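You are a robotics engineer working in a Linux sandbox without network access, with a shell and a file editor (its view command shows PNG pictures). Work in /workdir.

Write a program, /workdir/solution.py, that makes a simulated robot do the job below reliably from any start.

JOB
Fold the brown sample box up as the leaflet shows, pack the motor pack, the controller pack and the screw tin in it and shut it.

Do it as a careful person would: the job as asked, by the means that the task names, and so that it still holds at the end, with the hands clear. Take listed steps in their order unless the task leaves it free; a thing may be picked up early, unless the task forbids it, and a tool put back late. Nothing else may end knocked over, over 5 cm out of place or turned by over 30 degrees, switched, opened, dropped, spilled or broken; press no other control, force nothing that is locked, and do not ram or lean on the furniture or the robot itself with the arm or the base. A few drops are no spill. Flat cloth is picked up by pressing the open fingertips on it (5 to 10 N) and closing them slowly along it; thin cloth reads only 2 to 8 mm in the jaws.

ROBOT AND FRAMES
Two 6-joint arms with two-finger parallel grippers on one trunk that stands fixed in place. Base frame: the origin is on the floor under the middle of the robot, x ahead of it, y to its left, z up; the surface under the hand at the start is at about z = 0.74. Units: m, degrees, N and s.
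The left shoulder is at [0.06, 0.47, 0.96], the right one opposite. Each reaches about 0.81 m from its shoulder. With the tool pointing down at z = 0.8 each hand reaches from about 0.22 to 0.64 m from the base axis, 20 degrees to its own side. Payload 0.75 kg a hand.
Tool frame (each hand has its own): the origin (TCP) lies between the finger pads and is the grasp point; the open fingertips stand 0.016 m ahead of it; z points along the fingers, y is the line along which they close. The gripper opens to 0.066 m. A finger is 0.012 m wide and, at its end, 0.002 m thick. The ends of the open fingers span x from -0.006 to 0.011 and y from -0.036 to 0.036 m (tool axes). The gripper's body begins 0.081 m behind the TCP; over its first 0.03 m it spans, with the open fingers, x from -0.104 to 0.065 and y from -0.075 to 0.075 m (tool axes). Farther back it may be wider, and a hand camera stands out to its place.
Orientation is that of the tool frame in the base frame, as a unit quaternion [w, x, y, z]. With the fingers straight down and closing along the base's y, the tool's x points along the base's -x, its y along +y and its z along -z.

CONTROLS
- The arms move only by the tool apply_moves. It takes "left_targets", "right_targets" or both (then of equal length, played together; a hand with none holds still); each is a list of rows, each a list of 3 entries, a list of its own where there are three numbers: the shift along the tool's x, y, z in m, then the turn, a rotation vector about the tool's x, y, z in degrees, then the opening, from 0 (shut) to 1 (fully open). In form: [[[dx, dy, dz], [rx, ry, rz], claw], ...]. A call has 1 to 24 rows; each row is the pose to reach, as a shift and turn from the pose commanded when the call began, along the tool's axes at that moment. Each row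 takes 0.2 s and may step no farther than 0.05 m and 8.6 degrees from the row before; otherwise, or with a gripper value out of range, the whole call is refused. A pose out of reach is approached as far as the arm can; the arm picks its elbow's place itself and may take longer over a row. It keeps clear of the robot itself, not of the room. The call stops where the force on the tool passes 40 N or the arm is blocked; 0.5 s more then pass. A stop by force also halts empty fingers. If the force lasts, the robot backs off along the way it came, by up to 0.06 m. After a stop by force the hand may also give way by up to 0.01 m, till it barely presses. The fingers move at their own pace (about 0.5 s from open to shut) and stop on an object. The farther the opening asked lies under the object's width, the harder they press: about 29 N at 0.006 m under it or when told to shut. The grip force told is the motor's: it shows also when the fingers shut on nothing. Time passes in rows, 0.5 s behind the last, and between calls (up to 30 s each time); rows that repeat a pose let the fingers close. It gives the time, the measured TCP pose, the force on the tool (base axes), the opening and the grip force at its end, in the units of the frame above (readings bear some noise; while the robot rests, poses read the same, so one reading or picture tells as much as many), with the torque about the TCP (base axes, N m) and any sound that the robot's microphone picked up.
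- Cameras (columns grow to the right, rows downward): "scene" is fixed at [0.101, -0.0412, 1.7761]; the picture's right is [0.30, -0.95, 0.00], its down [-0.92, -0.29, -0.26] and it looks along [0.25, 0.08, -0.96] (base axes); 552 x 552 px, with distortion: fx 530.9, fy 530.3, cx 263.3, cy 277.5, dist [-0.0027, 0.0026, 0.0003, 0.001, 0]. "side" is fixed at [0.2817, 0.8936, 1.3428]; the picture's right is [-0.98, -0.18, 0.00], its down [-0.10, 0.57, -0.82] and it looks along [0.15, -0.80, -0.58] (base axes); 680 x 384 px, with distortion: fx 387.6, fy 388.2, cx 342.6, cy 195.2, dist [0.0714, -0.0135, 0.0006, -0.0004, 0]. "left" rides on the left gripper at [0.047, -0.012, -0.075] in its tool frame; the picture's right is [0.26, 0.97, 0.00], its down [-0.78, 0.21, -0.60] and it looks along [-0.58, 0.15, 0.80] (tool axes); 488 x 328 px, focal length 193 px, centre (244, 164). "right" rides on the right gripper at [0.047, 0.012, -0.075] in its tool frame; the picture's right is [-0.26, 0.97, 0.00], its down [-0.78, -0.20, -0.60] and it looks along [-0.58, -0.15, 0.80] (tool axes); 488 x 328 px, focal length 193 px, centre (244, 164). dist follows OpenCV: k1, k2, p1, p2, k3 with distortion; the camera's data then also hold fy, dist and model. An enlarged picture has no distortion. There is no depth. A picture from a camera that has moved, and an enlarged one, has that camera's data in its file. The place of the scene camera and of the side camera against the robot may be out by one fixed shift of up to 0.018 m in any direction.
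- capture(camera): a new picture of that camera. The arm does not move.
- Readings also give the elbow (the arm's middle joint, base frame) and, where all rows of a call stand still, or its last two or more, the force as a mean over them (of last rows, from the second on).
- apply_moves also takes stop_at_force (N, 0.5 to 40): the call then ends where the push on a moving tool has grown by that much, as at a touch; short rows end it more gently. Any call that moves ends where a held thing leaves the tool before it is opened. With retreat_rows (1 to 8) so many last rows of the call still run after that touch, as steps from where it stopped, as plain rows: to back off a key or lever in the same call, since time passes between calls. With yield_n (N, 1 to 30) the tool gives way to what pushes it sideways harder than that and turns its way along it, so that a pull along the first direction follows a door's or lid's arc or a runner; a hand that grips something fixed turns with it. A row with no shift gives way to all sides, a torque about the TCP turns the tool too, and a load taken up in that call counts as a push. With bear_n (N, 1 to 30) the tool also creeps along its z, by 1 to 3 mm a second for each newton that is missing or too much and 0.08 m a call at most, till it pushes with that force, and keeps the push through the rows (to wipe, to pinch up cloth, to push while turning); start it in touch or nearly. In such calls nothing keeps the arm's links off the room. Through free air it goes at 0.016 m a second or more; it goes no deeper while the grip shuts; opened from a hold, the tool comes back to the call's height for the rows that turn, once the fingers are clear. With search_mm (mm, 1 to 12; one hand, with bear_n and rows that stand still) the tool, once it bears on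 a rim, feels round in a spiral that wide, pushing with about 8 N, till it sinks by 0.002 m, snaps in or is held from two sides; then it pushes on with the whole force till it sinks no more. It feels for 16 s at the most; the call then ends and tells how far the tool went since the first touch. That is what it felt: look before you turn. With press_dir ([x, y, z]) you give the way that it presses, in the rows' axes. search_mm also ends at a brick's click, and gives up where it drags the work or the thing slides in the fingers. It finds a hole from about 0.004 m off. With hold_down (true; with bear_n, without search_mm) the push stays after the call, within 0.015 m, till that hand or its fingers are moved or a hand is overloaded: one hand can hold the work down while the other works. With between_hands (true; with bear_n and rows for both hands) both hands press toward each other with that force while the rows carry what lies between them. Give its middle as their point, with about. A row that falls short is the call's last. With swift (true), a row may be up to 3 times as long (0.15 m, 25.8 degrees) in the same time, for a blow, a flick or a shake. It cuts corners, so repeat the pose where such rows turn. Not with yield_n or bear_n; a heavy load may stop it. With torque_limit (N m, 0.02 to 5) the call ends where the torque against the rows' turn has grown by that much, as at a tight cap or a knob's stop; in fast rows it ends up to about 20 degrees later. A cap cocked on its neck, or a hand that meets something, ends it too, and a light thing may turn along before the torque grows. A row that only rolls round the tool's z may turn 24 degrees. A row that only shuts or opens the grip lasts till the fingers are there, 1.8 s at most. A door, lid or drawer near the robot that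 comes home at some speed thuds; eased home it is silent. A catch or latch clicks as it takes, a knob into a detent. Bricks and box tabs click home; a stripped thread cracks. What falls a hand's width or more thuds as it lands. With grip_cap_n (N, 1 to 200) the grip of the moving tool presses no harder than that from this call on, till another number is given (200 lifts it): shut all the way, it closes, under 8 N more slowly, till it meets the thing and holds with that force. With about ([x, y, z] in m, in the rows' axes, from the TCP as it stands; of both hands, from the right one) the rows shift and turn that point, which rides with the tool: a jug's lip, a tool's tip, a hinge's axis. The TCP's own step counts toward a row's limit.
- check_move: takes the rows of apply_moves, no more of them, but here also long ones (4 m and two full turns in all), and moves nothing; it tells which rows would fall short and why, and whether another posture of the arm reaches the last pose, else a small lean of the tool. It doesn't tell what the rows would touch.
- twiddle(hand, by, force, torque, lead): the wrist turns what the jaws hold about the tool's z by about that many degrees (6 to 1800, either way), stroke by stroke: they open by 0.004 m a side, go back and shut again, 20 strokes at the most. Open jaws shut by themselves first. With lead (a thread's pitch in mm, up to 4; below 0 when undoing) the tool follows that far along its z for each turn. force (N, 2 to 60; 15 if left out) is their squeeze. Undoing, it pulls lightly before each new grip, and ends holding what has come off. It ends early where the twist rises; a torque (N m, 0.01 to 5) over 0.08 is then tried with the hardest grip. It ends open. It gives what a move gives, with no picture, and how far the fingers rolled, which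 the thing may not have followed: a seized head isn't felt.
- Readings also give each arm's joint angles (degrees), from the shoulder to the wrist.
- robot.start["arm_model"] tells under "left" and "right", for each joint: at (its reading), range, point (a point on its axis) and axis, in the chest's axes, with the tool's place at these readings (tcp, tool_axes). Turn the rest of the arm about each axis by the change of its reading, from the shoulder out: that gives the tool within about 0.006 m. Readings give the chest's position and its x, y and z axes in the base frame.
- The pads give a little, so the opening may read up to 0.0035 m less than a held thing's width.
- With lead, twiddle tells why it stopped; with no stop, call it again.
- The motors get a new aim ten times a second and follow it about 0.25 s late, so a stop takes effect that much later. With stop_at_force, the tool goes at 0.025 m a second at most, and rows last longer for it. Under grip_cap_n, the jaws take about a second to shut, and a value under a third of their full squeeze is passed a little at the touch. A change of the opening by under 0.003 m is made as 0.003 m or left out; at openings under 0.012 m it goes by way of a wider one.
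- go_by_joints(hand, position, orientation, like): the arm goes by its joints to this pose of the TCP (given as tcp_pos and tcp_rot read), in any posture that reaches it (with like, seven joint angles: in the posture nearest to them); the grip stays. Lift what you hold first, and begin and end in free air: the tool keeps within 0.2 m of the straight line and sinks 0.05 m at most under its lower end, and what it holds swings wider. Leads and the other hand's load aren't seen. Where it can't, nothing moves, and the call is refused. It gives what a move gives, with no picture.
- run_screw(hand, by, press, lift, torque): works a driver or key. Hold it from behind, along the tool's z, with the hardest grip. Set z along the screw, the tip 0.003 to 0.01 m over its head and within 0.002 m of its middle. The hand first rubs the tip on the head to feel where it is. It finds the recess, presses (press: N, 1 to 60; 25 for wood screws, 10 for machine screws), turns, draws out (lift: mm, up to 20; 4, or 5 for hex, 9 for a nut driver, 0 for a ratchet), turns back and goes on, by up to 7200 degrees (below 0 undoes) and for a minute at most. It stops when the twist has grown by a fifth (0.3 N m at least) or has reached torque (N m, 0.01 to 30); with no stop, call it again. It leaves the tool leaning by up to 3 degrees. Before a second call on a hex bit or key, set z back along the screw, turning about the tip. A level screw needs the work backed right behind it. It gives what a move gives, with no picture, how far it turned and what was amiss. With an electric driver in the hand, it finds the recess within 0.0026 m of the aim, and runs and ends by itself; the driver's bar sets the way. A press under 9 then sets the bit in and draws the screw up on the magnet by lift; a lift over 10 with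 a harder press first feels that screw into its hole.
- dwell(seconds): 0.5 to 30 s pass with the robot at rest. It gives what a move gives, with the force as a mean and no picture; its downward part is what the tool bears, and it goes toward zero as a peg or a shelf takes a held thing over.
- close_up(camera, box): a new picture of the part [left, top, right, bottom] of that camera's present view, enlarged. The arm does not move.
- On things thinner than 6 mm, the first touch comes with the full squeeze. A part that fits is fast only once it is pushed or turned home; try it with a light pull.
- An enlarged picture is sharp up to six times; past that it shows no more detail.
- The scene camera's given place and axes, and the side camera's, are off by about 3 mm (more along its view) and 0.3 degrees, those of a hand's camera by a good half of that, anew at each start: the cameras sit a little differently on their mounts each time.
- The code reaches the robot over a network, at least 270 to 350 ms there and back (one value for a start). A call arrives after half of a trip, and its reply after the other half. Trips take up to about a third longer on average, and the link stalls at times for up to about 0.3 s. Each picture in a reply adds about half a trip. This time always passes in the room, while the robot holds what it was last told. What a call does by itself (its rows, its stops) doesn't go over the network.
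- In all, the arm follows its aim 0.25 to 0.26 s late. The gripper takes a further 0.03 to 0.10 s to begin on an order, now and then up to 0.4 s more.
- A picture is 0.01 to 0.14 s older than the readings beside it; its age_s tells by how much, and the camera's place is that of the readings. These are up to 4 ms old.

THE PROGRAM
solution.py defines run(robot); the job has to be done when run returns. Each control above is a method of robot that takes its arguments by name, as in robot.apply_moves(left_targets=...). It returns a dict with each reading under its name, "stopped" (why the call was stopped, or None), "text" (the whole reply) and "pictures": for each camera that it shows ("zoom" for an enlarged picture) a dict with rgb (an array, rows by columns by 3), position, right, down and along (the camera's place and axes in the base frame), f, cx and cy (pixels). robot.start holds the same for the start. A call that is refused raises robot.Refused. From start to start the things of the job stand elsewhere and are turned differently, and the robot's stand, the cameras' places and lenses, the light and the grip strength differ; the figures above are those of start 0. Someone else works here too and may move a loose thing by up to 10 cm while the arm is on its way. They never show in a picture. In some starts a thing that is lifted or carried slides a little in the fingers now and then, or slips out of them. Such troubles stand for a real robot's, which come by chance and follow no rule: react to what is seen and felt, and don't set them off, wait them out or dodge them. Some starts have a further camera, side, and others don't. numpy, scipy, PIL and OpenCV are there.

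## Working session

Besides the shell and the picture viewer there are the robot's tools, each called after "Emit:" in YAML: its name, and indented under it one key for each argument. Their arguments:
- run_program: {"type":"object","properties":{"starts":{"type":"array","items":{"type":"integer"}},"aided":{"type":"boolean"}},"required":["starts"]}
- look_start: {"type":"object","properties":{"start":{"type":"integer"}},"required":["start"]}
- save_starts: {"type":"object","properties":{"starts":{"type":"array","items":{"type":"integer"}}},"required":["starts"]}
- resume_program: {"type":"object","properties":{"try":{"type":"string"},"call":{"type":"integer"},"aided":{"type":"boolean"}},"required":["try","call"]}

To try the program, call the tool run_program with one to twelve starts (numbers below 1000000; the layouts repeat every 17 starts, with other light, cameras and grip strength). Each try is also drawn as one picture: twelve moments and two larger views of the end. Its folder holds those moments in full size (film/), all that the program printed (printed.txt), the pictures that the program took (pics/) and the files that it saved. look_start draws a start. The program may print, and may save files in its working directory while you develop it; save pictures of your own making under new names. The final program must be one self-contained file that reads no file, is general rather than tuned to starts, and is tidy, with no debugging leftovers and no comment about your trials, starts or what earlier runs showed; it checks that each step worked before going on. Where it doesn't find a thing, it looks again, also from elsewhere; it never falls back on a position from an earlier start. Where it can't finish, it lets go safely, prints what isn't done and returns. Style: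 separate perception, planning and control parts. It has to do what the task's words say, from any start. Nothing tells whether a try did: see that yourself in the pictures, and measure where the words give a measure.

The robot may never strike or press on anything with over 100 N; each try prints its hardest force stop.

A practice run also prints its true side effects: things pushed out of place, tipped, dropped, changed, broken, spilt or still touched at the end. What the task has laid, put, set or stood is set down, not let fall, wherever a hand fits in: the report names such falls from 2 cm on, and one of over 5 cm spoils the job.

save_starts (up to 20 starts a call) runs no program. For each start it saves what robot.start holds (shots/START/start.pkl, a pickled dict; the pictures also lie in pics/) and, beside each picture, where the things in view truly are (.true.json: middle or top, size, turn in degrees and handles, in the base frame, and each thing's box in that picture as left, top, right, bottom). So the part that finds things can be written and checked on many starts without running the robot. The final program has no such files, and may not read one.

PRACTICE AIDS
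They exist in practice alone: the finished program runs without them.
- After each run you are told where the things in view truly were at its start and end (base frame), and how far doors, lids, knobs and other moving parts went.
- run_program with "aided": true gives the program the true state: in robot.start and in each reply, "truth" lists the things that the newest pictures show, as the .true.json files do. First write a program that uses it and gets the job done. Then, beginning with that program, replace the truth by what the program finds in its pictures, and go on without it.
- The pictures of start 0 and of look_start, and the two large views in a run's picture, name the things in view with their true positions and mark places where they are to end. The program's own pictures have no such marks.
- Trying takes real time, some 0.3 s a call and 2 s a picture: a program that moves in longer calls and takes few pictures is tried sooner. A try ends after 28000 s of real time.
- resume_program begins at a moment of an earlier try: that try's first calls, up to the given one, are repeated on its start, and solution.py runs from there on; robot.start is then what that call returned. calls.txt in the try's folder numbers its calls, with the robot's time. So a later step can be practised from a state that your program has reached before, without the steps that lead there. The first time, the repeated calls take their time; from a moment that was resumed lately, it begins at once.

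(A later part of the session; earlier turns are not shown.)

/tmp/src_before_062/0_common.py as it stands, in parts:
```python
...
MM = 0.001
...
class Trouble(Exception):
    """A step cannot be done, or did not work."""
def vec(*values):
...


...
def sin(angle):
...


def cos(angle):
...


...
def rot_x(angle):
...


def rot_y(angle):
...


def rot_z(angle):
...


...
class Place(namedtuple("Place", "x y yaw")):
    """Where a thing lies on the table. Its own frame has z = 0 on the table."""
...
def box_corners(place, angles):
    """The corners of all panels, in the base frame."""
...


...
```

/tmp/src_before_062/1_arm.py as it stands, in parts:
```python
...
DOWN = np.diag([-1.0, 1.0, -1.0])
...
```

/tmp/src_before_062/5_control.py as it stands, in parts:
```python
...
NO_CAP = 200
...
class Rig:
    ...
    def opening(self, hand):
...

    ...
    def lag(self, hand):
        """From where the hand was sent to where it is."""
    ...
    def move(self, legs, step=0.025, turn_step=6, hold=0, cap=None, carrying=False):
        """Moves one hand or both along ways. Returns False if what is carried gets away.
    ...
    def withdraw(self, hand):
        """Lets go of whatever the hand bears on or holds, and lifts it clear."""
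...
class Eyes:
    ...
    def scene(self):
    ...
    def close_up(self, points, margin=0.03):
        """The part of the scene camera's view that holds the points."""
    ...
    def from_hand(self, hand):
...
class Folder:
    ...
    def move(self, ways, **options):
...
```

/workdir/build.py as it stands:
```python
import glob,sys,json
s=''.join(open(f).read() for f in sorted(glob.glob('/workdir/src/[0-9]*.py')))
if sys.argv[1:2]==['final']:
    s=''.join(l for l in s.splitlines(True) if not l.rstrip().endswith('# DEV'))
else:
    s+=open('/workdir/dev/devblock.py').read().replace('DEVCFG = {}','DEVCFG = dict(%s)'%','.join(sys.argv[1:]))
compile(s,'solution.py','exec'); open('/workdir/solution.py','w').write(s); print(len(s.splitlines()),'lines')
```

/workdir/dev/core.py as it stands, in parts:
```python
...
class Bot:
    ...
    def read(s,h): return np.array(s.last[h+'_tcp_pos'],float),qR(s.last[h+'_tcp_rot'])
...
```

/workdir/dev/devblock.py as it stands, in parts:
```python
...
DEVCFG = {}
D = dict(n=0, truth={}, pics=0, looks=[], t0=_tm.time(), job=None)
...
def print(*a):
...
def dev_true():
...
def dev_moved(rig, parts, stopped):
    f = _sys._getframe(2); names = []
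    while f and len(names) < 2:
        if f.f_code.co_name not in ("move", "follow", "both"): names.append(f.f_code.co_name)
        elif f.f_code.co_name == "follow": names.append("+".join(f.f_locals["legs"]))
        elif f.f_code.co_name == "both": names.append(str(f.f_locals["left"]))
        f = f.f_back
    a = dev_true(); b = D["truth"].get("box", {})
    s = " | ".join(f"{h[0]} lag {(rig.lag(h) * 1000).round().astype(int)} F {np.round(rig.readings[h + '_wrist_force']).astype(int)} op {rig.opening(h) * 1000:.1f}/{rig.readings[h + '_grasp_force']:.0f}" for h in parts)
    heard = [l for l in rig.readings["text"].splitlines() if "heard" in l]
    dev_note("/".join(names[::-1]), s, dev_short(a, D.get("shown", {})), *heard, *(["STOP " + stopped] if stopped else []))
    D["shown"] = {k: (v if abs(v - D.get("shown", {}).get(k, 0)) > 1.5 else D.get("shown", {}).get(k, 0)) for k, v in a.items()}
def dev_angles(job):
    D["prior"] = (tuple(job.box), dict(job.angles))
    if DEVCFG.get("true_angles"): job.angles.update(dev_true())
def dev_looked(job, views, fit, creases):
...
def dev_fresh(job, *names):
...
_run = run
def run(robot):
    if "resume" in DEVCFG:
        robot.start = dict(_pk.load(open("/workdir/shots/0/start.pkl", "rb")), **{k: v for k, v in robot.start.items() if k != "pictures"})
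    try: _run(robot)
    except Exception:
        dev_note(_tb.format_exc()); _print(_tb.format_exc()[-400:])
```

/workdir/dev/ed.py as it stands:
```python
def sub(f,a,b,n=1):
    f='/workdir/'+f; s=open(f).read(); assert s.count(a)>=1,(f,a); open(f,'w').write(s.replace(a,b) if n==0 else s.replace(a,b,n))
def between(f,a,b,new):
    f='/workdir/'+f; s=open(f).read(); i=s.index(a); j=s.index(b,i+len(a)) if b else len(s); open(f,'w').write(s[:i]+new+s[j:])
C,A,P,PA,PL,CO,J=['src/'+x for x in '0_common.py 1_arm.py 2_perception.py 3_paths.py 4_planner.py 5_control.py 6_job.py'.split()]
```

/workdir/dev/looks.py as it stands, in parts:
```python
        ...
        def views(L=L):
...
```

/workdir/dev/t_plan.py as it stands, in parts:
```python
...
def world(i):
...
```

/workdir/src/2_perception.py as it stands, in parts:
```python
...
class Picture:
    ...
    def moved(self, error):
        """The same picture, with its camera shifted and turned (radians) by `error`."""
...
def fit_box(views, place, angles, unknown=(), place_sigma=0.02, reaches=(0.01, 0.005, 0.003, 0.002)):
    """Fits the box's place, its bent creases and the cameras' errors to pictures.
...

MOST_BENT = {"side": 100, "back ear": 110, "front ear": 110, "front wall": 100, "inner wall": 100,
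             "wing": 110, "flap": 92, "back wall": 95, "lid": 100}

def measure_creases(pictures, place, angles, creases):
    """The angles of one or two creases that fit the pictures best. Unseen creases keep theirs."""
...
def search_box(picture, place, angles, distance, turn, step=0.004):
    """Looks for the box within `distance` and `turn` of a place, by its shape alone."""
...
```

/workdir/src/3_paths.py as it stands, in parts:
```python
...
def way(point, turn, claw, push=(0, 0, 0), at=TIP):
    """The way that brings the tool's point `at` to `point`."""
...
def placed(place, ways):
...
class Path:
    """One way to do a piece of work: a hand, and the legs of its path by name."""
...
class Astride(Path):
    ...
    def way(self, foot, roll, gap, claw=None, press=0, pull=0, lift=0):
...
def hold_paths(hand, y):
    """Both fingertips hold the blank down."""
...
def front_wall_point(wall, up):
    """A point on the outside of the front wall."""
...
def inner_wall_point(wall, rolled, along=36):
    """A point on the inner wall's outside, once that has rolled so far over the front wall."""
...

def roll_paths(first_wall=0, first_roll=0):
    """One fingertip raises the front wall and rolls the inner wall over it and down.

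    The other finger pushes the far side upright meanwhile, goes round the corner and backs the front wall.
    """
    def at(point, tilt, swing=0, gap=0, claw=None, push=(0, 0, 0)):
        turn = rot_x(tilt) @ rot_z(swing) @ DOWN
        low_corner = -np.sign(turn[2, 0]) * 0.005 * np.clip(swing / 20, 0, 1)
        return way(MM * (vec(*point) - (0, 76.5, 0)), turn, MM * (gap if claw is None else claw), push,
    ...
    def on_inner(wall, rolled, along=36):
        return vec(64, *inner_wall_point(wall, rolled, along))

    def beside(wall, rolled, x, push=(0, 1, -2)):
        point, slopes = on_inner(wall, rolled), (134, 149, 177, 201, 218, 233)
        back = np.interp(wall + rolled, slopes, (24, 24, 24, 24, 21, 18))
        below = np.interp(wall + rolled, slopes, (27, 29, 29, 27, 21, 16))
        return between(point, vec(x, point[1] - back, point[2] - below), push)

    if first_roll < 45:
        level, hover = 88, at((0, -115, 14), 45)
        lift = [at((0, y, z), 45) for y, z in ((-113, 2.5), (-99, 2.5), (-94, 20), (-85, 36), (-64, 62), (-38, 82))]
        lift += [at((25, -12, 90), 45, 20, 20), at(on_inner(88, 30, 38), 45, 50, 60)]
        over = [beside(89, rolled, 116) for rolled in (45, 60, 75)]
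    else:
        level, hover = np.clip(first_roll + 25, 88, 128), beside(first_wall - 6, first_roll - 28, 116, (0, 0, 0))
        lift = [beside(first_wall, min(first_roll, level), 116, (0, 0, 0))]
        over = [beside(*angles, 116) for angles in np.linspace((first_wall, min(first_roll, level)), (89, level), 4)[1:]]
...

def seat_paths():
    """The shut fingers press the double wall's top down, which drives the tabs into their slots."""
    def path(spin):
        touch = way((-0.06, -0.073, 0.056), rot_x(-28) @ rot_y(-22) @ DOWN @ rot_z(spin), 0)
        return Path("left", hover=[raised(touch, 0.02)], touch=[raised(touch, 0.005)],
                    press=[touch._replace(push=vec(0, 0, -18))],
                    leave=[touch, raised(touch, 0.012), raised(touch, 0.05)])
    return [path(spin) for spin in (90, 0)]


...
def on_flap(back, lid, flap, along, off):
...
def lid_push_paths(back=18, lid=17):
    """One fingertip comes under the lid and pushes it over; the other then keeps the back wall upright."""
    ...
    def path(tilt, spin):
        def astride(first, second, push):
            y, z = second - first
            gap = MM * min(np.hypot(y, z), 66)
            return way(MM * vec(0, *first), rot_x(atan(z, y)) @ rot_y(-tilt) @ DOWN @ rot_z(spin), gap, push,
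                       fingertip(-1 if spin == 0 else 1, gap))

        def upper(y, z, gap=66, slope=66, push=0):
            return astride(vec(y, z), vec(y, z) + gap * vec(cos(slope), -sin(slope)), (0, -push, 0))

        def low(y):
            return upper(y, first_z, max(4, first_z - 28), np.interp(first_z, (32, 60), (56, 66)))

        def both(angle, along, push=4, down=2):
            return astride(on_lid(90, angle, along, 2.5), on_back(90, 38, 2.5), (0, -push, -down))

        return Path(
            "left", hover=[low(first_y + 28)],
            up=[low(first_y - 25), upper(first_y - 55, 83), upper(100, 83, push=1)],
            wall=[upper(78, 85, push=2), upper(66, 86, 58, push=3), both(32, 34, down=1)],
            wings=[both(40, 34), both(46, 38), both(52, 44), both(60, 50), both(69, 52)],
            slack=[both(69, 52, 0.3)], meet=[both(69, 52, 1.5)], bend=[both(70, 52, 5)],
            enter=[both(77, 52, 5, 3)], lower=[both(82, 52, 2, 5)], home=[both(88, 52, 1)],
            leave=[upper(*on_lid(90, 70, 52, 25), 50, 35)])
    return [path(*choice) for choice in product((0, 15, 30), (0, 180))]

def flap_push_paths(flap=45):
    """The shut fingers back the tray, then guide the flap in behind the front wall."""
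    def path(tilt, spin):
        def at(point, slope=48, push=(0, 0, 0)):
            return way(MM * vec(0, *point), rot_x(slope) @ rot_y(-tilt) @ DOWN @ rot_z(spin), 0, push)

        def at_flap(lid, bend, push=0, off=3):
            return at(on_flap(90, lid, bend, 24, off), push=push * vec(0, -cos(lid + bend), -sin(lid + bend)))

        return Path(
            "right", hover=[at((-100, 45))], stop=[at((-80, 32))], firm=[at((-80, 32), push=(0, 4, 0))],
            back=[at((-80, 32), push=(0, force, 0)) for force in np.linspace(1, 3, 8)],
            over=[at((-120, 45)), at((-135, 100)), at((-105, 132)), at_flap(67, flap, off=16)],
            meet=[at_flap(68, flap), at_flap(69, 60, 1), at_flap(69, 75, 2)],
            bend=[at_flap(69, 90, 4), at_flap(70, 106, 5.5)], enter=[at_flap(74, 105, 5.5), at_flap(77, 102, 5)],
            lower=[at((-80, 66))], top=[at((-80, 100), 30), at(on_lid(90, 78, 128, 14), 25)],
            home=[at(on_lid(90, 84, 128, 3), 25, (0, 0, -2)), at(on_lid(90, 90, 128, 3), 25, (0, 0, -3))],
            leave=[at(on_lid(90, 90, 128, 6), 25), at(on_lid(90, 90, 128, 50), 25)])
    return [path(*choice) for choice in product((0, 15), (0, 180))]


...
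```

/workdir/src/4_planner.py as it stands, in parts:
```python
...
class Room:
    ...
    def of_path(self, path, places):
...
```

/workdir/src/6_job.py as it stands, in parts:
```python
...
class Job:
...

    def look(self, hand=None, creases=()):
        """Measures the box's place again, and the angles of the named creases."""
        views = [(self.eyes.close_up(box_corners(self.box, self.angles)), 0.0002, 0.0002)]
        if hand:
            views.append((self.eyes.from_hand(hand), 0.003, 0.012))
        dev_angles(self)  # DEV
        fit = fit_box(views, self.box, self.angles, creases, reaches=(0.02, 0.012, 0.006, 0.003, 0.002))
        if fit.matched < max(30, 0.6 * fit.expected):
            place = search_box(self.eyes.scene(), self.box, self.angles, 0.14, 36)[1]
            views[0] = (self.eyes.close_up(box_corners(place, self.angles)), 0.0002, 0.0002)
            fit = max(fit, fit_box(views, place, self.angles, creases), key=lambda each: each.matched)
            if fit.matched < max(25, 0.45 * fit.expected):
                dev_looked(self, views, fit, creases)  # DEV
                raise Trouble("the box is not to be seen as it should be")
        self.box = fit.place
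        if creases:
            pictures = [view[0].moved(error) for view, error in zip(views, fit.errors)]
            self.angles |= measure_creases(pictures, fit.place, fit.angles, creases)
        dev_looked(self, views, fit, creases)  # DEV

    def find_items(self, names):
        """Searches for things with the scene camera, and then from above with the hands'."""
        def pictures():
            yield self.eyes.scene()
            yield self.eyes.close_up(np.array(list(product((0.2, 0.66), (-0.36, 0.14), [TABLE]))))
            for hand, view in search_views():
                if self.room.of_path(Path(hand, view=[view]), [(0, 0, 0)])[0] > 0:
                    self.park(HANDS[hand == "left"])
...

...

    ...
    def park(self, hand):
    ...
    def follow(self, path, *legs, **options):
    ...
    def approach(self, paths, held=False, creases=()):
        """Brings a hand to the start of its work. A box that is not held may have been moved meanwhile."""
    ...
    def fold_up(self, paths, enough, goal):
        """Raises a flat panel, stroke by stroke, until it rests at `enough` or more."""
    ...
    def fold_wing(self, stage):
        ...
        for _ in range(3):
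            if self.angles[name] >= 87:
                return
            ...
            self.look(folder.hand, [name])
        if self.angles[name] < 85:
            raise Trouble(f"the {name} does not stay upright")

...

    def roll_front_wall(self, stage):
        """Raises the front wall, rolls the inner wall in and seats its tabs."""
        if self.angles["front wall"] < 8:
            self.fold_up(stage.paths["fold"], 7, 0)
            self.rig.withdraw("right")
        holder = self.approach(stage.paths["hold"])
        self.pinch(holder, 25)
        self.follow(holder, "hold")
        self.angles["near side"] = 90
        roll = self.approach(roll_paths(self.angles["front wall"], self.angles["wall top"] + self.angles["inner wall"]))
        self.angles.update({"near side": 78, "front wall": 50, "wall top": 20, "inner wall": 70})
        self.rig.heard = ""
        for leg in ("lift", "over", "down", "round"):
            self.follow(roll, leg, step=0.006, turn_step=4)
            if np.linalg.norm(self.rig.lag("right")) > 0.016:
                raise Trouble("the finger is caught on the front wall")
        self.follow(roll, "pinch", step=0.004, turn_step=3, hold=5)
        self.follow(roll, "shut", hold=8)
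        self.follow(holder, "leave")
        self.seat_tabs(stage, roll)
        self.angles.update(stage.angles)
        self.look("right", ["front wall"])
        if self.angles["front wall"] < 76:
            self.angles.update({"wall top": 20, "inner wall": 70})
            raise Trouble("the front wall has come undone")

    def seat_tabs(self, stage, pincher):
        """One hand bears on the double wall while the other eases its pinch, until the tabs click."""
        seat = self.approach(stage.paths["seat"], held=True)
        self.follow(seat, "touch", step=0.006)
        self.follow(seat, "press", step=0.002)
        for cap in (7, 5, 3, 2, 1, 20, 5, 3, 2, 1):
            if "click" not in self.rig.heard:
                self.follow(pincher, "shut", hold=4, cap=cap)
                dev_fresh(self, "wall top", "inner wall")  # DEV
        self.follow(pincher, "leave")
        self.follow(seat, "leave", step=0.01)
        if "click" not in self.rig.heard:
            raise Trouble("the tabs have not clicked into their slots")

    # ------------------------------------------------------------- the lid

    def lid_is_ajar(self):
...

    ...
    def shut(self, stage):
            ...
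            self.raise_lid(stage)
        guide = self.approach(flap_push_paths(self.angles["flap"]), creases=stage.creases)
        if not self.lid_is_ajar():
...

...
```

```bash
cd /workdir; cat > /tmp/e3.py <<'EOF'
import sys; sys.path.insert(0,'dev')
from ed import *
sub(PA,'def roll_paths(first_wall=0, first_roll=0):','def roll_paths(first_roll=0):')
between(PA,'    if first_roll < 45:','def seat_paths','''    size = min(1, (np.linalg.norm(inner_wall_point(0, first_roll, 46)) - 10) / 90)
    upright = np.clip(first_roll + 10, 30, 80)
    floor = (0, 0, -3)
    return [Path(
        "right", hover=[at((0, -115, 14), 45)],
        lift=[at((0, -113, 2.5), 45)]
        + [at((0, size * y, size * z), 45) for y, z in ((-99, 2.5), (-94, 20), (-85, 36), (-64, 62), (-38, 82))]
        + [at((25, -12 * size, 90 * size), 45, 20, 20), at(on_inner(88, upright, 38), 45, 50, 60)],
        over=[beside(89, rolled, 116) for rolled in (45, 60, 75) if rolled > upright]
        + [beside(89, 88, x) for x in (114, 108, 102, 96, 91)],
        down=[beside(wall, rolled, 91, (-1, 0, -3)) for wall, rolled in ((89, 100), (89, 112), (88, 130))]
        + [beside(86, 147, 91, (-1, -1, -3))],
        round=[between(on_inner(86, 147), vec(*other), (0, -2, -3))
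               for other in ((99, 8, 10), (101, -4, 9), (99, -14, 9), (85, -16, 9), (64, -14, 12))]
        + [between(on_inner(88, 152), vec(64, *front_wall_point(88, 16)), (0, 0, -2))],
        sink=[at((62, 28, 12), 3, 0, 30, push=floor), at((60, 32, 6), 1, 0, 34, push=floor),
              at((60, 32, 3), 0, 0, 34, push=floor)],
        pinch=[at((60, y, 3.5), -1, 0, gap, claw, floor) for y, gap, claw in ((24, 26, 25), (17, 19, 13), (12, 14, 6))],
        shut=[at((60, 3.5, 6), 0)], leave=[at((60, 3.5, 6), 0, claw=26)] * 3 + [at((60, 3.5, 90), 0, claw=26)])]


def unroll_paths():
    """The shut fingers lay a front wall that has sprung back flat again."""
    def path(spin):
        def at(y, z):
            return way(MM * vec(0, y - 76.5, z), rot_x(4) @ DOWN @ rot_z(spin), 0)

        return Path("right", hover=[at(48, 95)],
                    sweep=[at(48, 45), at(0, 48), at(-35, 35), at(-62, 22), at(-80, 11), at(-88, 2)],
                    leave=[at(-88, 12), at(-70, 70), at(-70, 100)])
    return [path(spin) for spin in (90, -90)]


''')
between(PA,'            wings=[both(40, 34)','            leave=[upper(','''            wings=[both(40, 34), both(46, 38), both(52, 44), both(60, 50), both(67, 52)],
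            slack=[both(65, 52, 0.3)], meet=[both(64, 52, 2.5)], bend=[both(64, 52, 8)],
            enter=[both(77, 52, 7, 3)], lower=[both(82, 52, 2, 5)], home=[both(88, 52, 1)],
''')
between(PA,'def flap_push_paths','            lower=[at((-80, 66))]','''def flap_push_paths(lid=64, flap=40):
    """The shut fingers back the tray, then bend the flap well in and lead it down behind the front wall."""
    def path(tilt, spin):
        def at(point, slope=48, push=(0, 0, 0)):
            return way(MM * vec(0, *point), rot_x(slope) @ rot_y(-tilt) @ DOWN @ rot_z(spin), 0, push)

        def at_flap(angle, bend, push=0, off=3):
            return at(on_flap(89, angle, bend, 26, off), push=push * vec(0, -cos(angle + bend), -sin(angle + bend)))

        return Path(
            "right", hover=[at((-100, 45))], stop=[at((-80, 32))], firm=[at((-80, 32), push=(0, 4, 0))],
            back=[at((-80, 32), push=(0, force, 0)) for force in np.linspace(1, 3, 8)],
            over=[at((-120, 45)), at((-135, 100)), at((-112, 138))],
            meet=[at_flap(lid, flap, off=14), at_flap(lid, flap), at_flap((lid + 64) / 2, flap + 18, 1), at_flap(64, 78, 3)],
            bend=[at_flap(64, 95, 5), at_flap(65, 110, 7), at_flap(66, 126, 8)],
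            enter=[at_flap(72, 120, 8), at_flap(76, 114, 7), at_flap(79, 108, 6)],
''')
sub(P,'"inner wall": 100,\n','"inner wall": 130,\n')
between(J,'    def look(self','        views = [(self.eyes.close_up','''    def look(self, hand=None, creases=(), hoped=None):
        """Measures the box's place again, and the angles of the named creases.

        Angles that are `hoped` for are believed only if the pictures bear them out.
        """
        angles = self.angles | (hoped or {})
''')
between(J,'        views = [(self.eyes.close_up(box_corners(self.box, self.angles)), 0.0002','    def find_items','''        views = [(self.eyes.close_up(box_corners(self.box, angles)), 0.0002, 0.0002)]
        if hand:
            views.append((self.eyes.from_hand(hand), 0.003, 0.012))
        dev_angles(self, angles)  # DEV
        fit = fit_box(views, self.box, angles, creases, reaches=(0.02, 0.012, 0.006, 0.003, 0.002))
        if fit.matched < max(30, 0.6 * fit.expected):
            place = search_box(self.eyes.scene(), self.box, angles, 0.14, 36)[1]
            views[0] = (self.eyes.close_up(box_corners(place, angles)), 0.0002, 0.0002)
            fit = max(fit, fit_box(views, place, angles, creases), key=lambda each: each.matched)
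            if fit.matched < max(25, 0.45 * fit.expected):
                dev_looked(self, views, fit, creases)  # DEV
                raise Trouble("the box is not to be seen as it should be")
        self.box, self.angles = fit.place, angles
        if creases:
            pictures = [view[0].moved(error) for view, error in zip(views, fit.errors)]
            self.angles |= measure_creases(pictures, fit.place, fit.angles, creases)
        dev_looked(self, views, fit, creases)  # DEV

''')
sub('dev/devblock.py','''def dev_angles(job):
    D["prior"] = (tuple(job.box), dict(job.angles))
    if DEVCFG.get("true_angles"): job.angles.update(dev_true())''','''def dev_angles(job, angles):
    D["prior"] = (tuple(job.box), dict(angles))
def dev_abort(name):
    import os
    if int(os.getcwd().rsplit("_start", 1)[1].split("_")[0]) in DEVCFG.get(name, ()) and not D.get(name):
        D[name] = 1; raise Trouble("dev abort " + name)''')
sub(J,'if self.angles[name] >= 87:','if self.angles[name] >= 92:')
sub(J,'if self.angles[name] < 85:\n            raise Trouble(f"the {name} does not stay upright")','if self.angles[name] < 88:\n            raise Trouble(f"the {name} does not stay upright")')
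between(J,'    def roll_front_wall','    # ------------------------------------------------------------- the lid','''    def roll_front_wall(self, stage):
        """Raises the front wall, rolls the inner wall in and seats its tabs."""
        if self.angles["inner wall"] > 65:
            self.unroll(stage)
        if self.angles["front wall"] < 8:
            self.fold_up(stage.paths["fold"], 7, 0)
        self.rig.withdraw("right")
        holder = self.approach(stage.paths["hold"])
        self.pinch(holder, 25)
        self.follow(holder, "hold")
        self.angles["near side"] = 90
        roll = self.approach(roll_paths(self.angles["inner wall"]))
        self.angles.update({"near side": 78, "front wall": 50, "inner wall": 100})
        for leg in ("lift", "over", "down", "round"):
            self.follow(roll, leg, step=0.006, turn_step=4)
            if np.linalg.norm(self.rig.lag("right")) > 0.019:
                raise Trouble("the finger is caught on the front wall")
        dev_abort("roll")  # DEV
        self.rig.heard = ""
        self.pinch_double_wall(roll)
        self.follow(holder, "leave")
        self.seat_tabs(stage, roll)
        self.look("right", ["front wall"], stage.angles)
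        if self.angles["front wall"] < 76:
            self.angles.update({"wall top": 0, "inner wall": 100})
            raise Trouble("the front wall has come undone")

    def unroll(self, stage):
        self.park("right")
        holder = self.approach(hold_paths("left", 0.15))
        self.follow(holder, "hold", step=0.005)
        self.follow(self.approach(unroll_paths(), held=True), "sweep", "leave", step=0.008)
        self.follow(holder, "leave", step=0.012)
        self.park("right")
        dev_fresh(self, "front wall", "wall top", "inner wall")  # DEV
        self.look(None, stage.creases, {"front wall": 20, "inner wall": 45})

    def pinch_double_wall(self, pincher):
        """Closes on both walls at the floor, where the fingers have the longest lever."""
        for _ in range(3):
            self.follow(pincher, "sink", step=0.004, turn_step=3, hold=2, cap=NO_CAP)
            self.follow(pincher, "pinch", step=0.004, turn_step=3, hold=2)
            self.follow(pincher, "shut", hold=8)
            dev_fresh(self, "wall top", "inner wall")  # DEV
            if self.rig.opening("right") < 0.0105:
                return

    def seat_tabs(self, stage, pincher):
        """One hand bears on the double wall while the other eases its pinch, until the tabs click."""
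        seat = self.approach(stage.paths["seat"], held=True)
        for attempt in range(3):
            if attempt:
                self.pinch_double_wall(pincher)
            self.follow(seat, "touch", step=0.006)
            self.follow(seat, "press", step=0.002)
            for cap in (7, 5, 3, 2, 1):
                if "click" not in self.rig.heard:
                    self.follow(pincher, "shut", hold=4, cap=cap)
                    dev_fresh(self, "wall top", "inner wall")  # DEV
            if "click" in self.rig.heard:
                break
            self.follow(seat, "touch", step=0.004)
        self.follow(pincher, "leave")
        self.follow(seat, "leave", step=0.01)
        if "click" not in self.rig.heard:
            raise Trouble("the tabs have not clicked into their slots")

''')
between(J,'        guide = self.approach(flap_push_paths','def run(robot)','''        guides = flap_push_paths()
        guide = self.approach(guides, creases=stage.creases)
        if not self.lid_is_ajar():
            raise Trouble("the lid has not come up")
        self.follow(guide, "stop", step=0.008)
        pusher = self.approach(lid_push_paths(self.angles["back wall"], self.angles["lid"]), held=True)
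        self.angles.update({"back wall": 80, "lid": 62, "flap": 36})
        self.together(pusher, guide, ("up", None), ("wall", "back"), ("wings", "firm"), ("slack", "stop"), (None, "over"))
        self.look("right", ["lid", "flap"], {"back wall": 90})
        if self.angles["lid"] < 52:
            raise Trouble("the lid has not come over")
        guide = flap_push_paths(self.angles["lid"], min(self.angles["flap"], 55))[guides.index(guide)]
        self.together(pusher, guide, ("meet", "meet"), ("bend", "bend"))
        dev_abort("flap")  # DEV
        self.together(pusher, guide, ("enter", "enter"), ("lower", "lower"), (None, "top"))
        self.check_lid(76)
        self.together(pusher, guide, ("home", "home"), ("leave", None), (None, "leave"))
        self.park("left")
        self.check_lid(85)

    def together(self, left, right, *pairs):
        """Both hands follow their paths, a pair of legs at a time."""
        for names in pairs:
            legs = {path.hand: placed(self.box, path.legs[name]) for path, name in zip((left, right), names) if name}
            self.rig.move(legs, step=0.008, turn_step=4)
            dev_fresh(self, "back wall", "lid", "flap", "near wing")  # DEV

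    def check_lid(self, least):
        self.angles.update({"back wall": 80, "lid": 62, "flap": 36})
        self.look("right", ["lid", "flap"], {"back wall": 88, "lid": least + 6, "flap": 90})
        if self.angles["lid"] < least or self.angles["flap"] < 65:
            raise Trouble("the lid is not down with its flap inside")


''')
sub('dev/devblock.py','''("move", "follow", "both")''','''("move", "follow", "together")''')
sub('dev/devblock.py','''== "both": names.append(str(f.f_locals["left"]))''','''== "together": names.append(str(f.f_locals["names"][0] or f.f_locals["names"][1]))''')
from t_plan import *
room,p,items=world(1); B=Place(.39,-.05,0)
def info(ps): return [(int(room.of_path(q,[B])[0]),int(1000*q.swept[:,2].min())) for q in ps]
for a in (0,25,45,65): print('roll',a,info(roll_paths(a)))
print(info(unroll_paths()),info(hold_paths('left',.15)),info(flap_push_paths()))
EOF
python3 /tmp/e3.py; python3 build.py 'roll=(2,7,9)' 'flap=(0,10)'
```

```text
roll 0 [(43, 0)]
roll 25 [(43, 0)]
roll 45 [(43, 0)]
roll 65 [(43, 0)]
[(59, 1), (58, 1)] [(36, 3), (-4, 3)] [(61, 29), (-50, 29), (20, 28), (-50, 28)]
2724 lines
```

```bash
cd /workdir && ls && wc -l src/* && python3 build.py 'roll=(2,7,9)' 'flap=(0,10)' && python3 -c "import ast;ast.parse(open('solution.py').read())" && ls runs | tail -15
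```

```text
build.py
dev
pics
runs
shots
solution.py
src
start0
tools_truth.py
v
   210 src/0_common.py
   122 src/1_arm.py
   625 src/2_perception.py
   473 src/3_paths.py
   304 src/4_planner.py
   330 src/5_control.py
   562 src/6_job.py
  2626 total
2724 lines
059_start5
060_start5
061_start0
062_start0
062_start1
062_start10
062_start11
062_start2
062_start3
062_start4
062_start5
062_start6
062_start7
062_start8
062_start9
```

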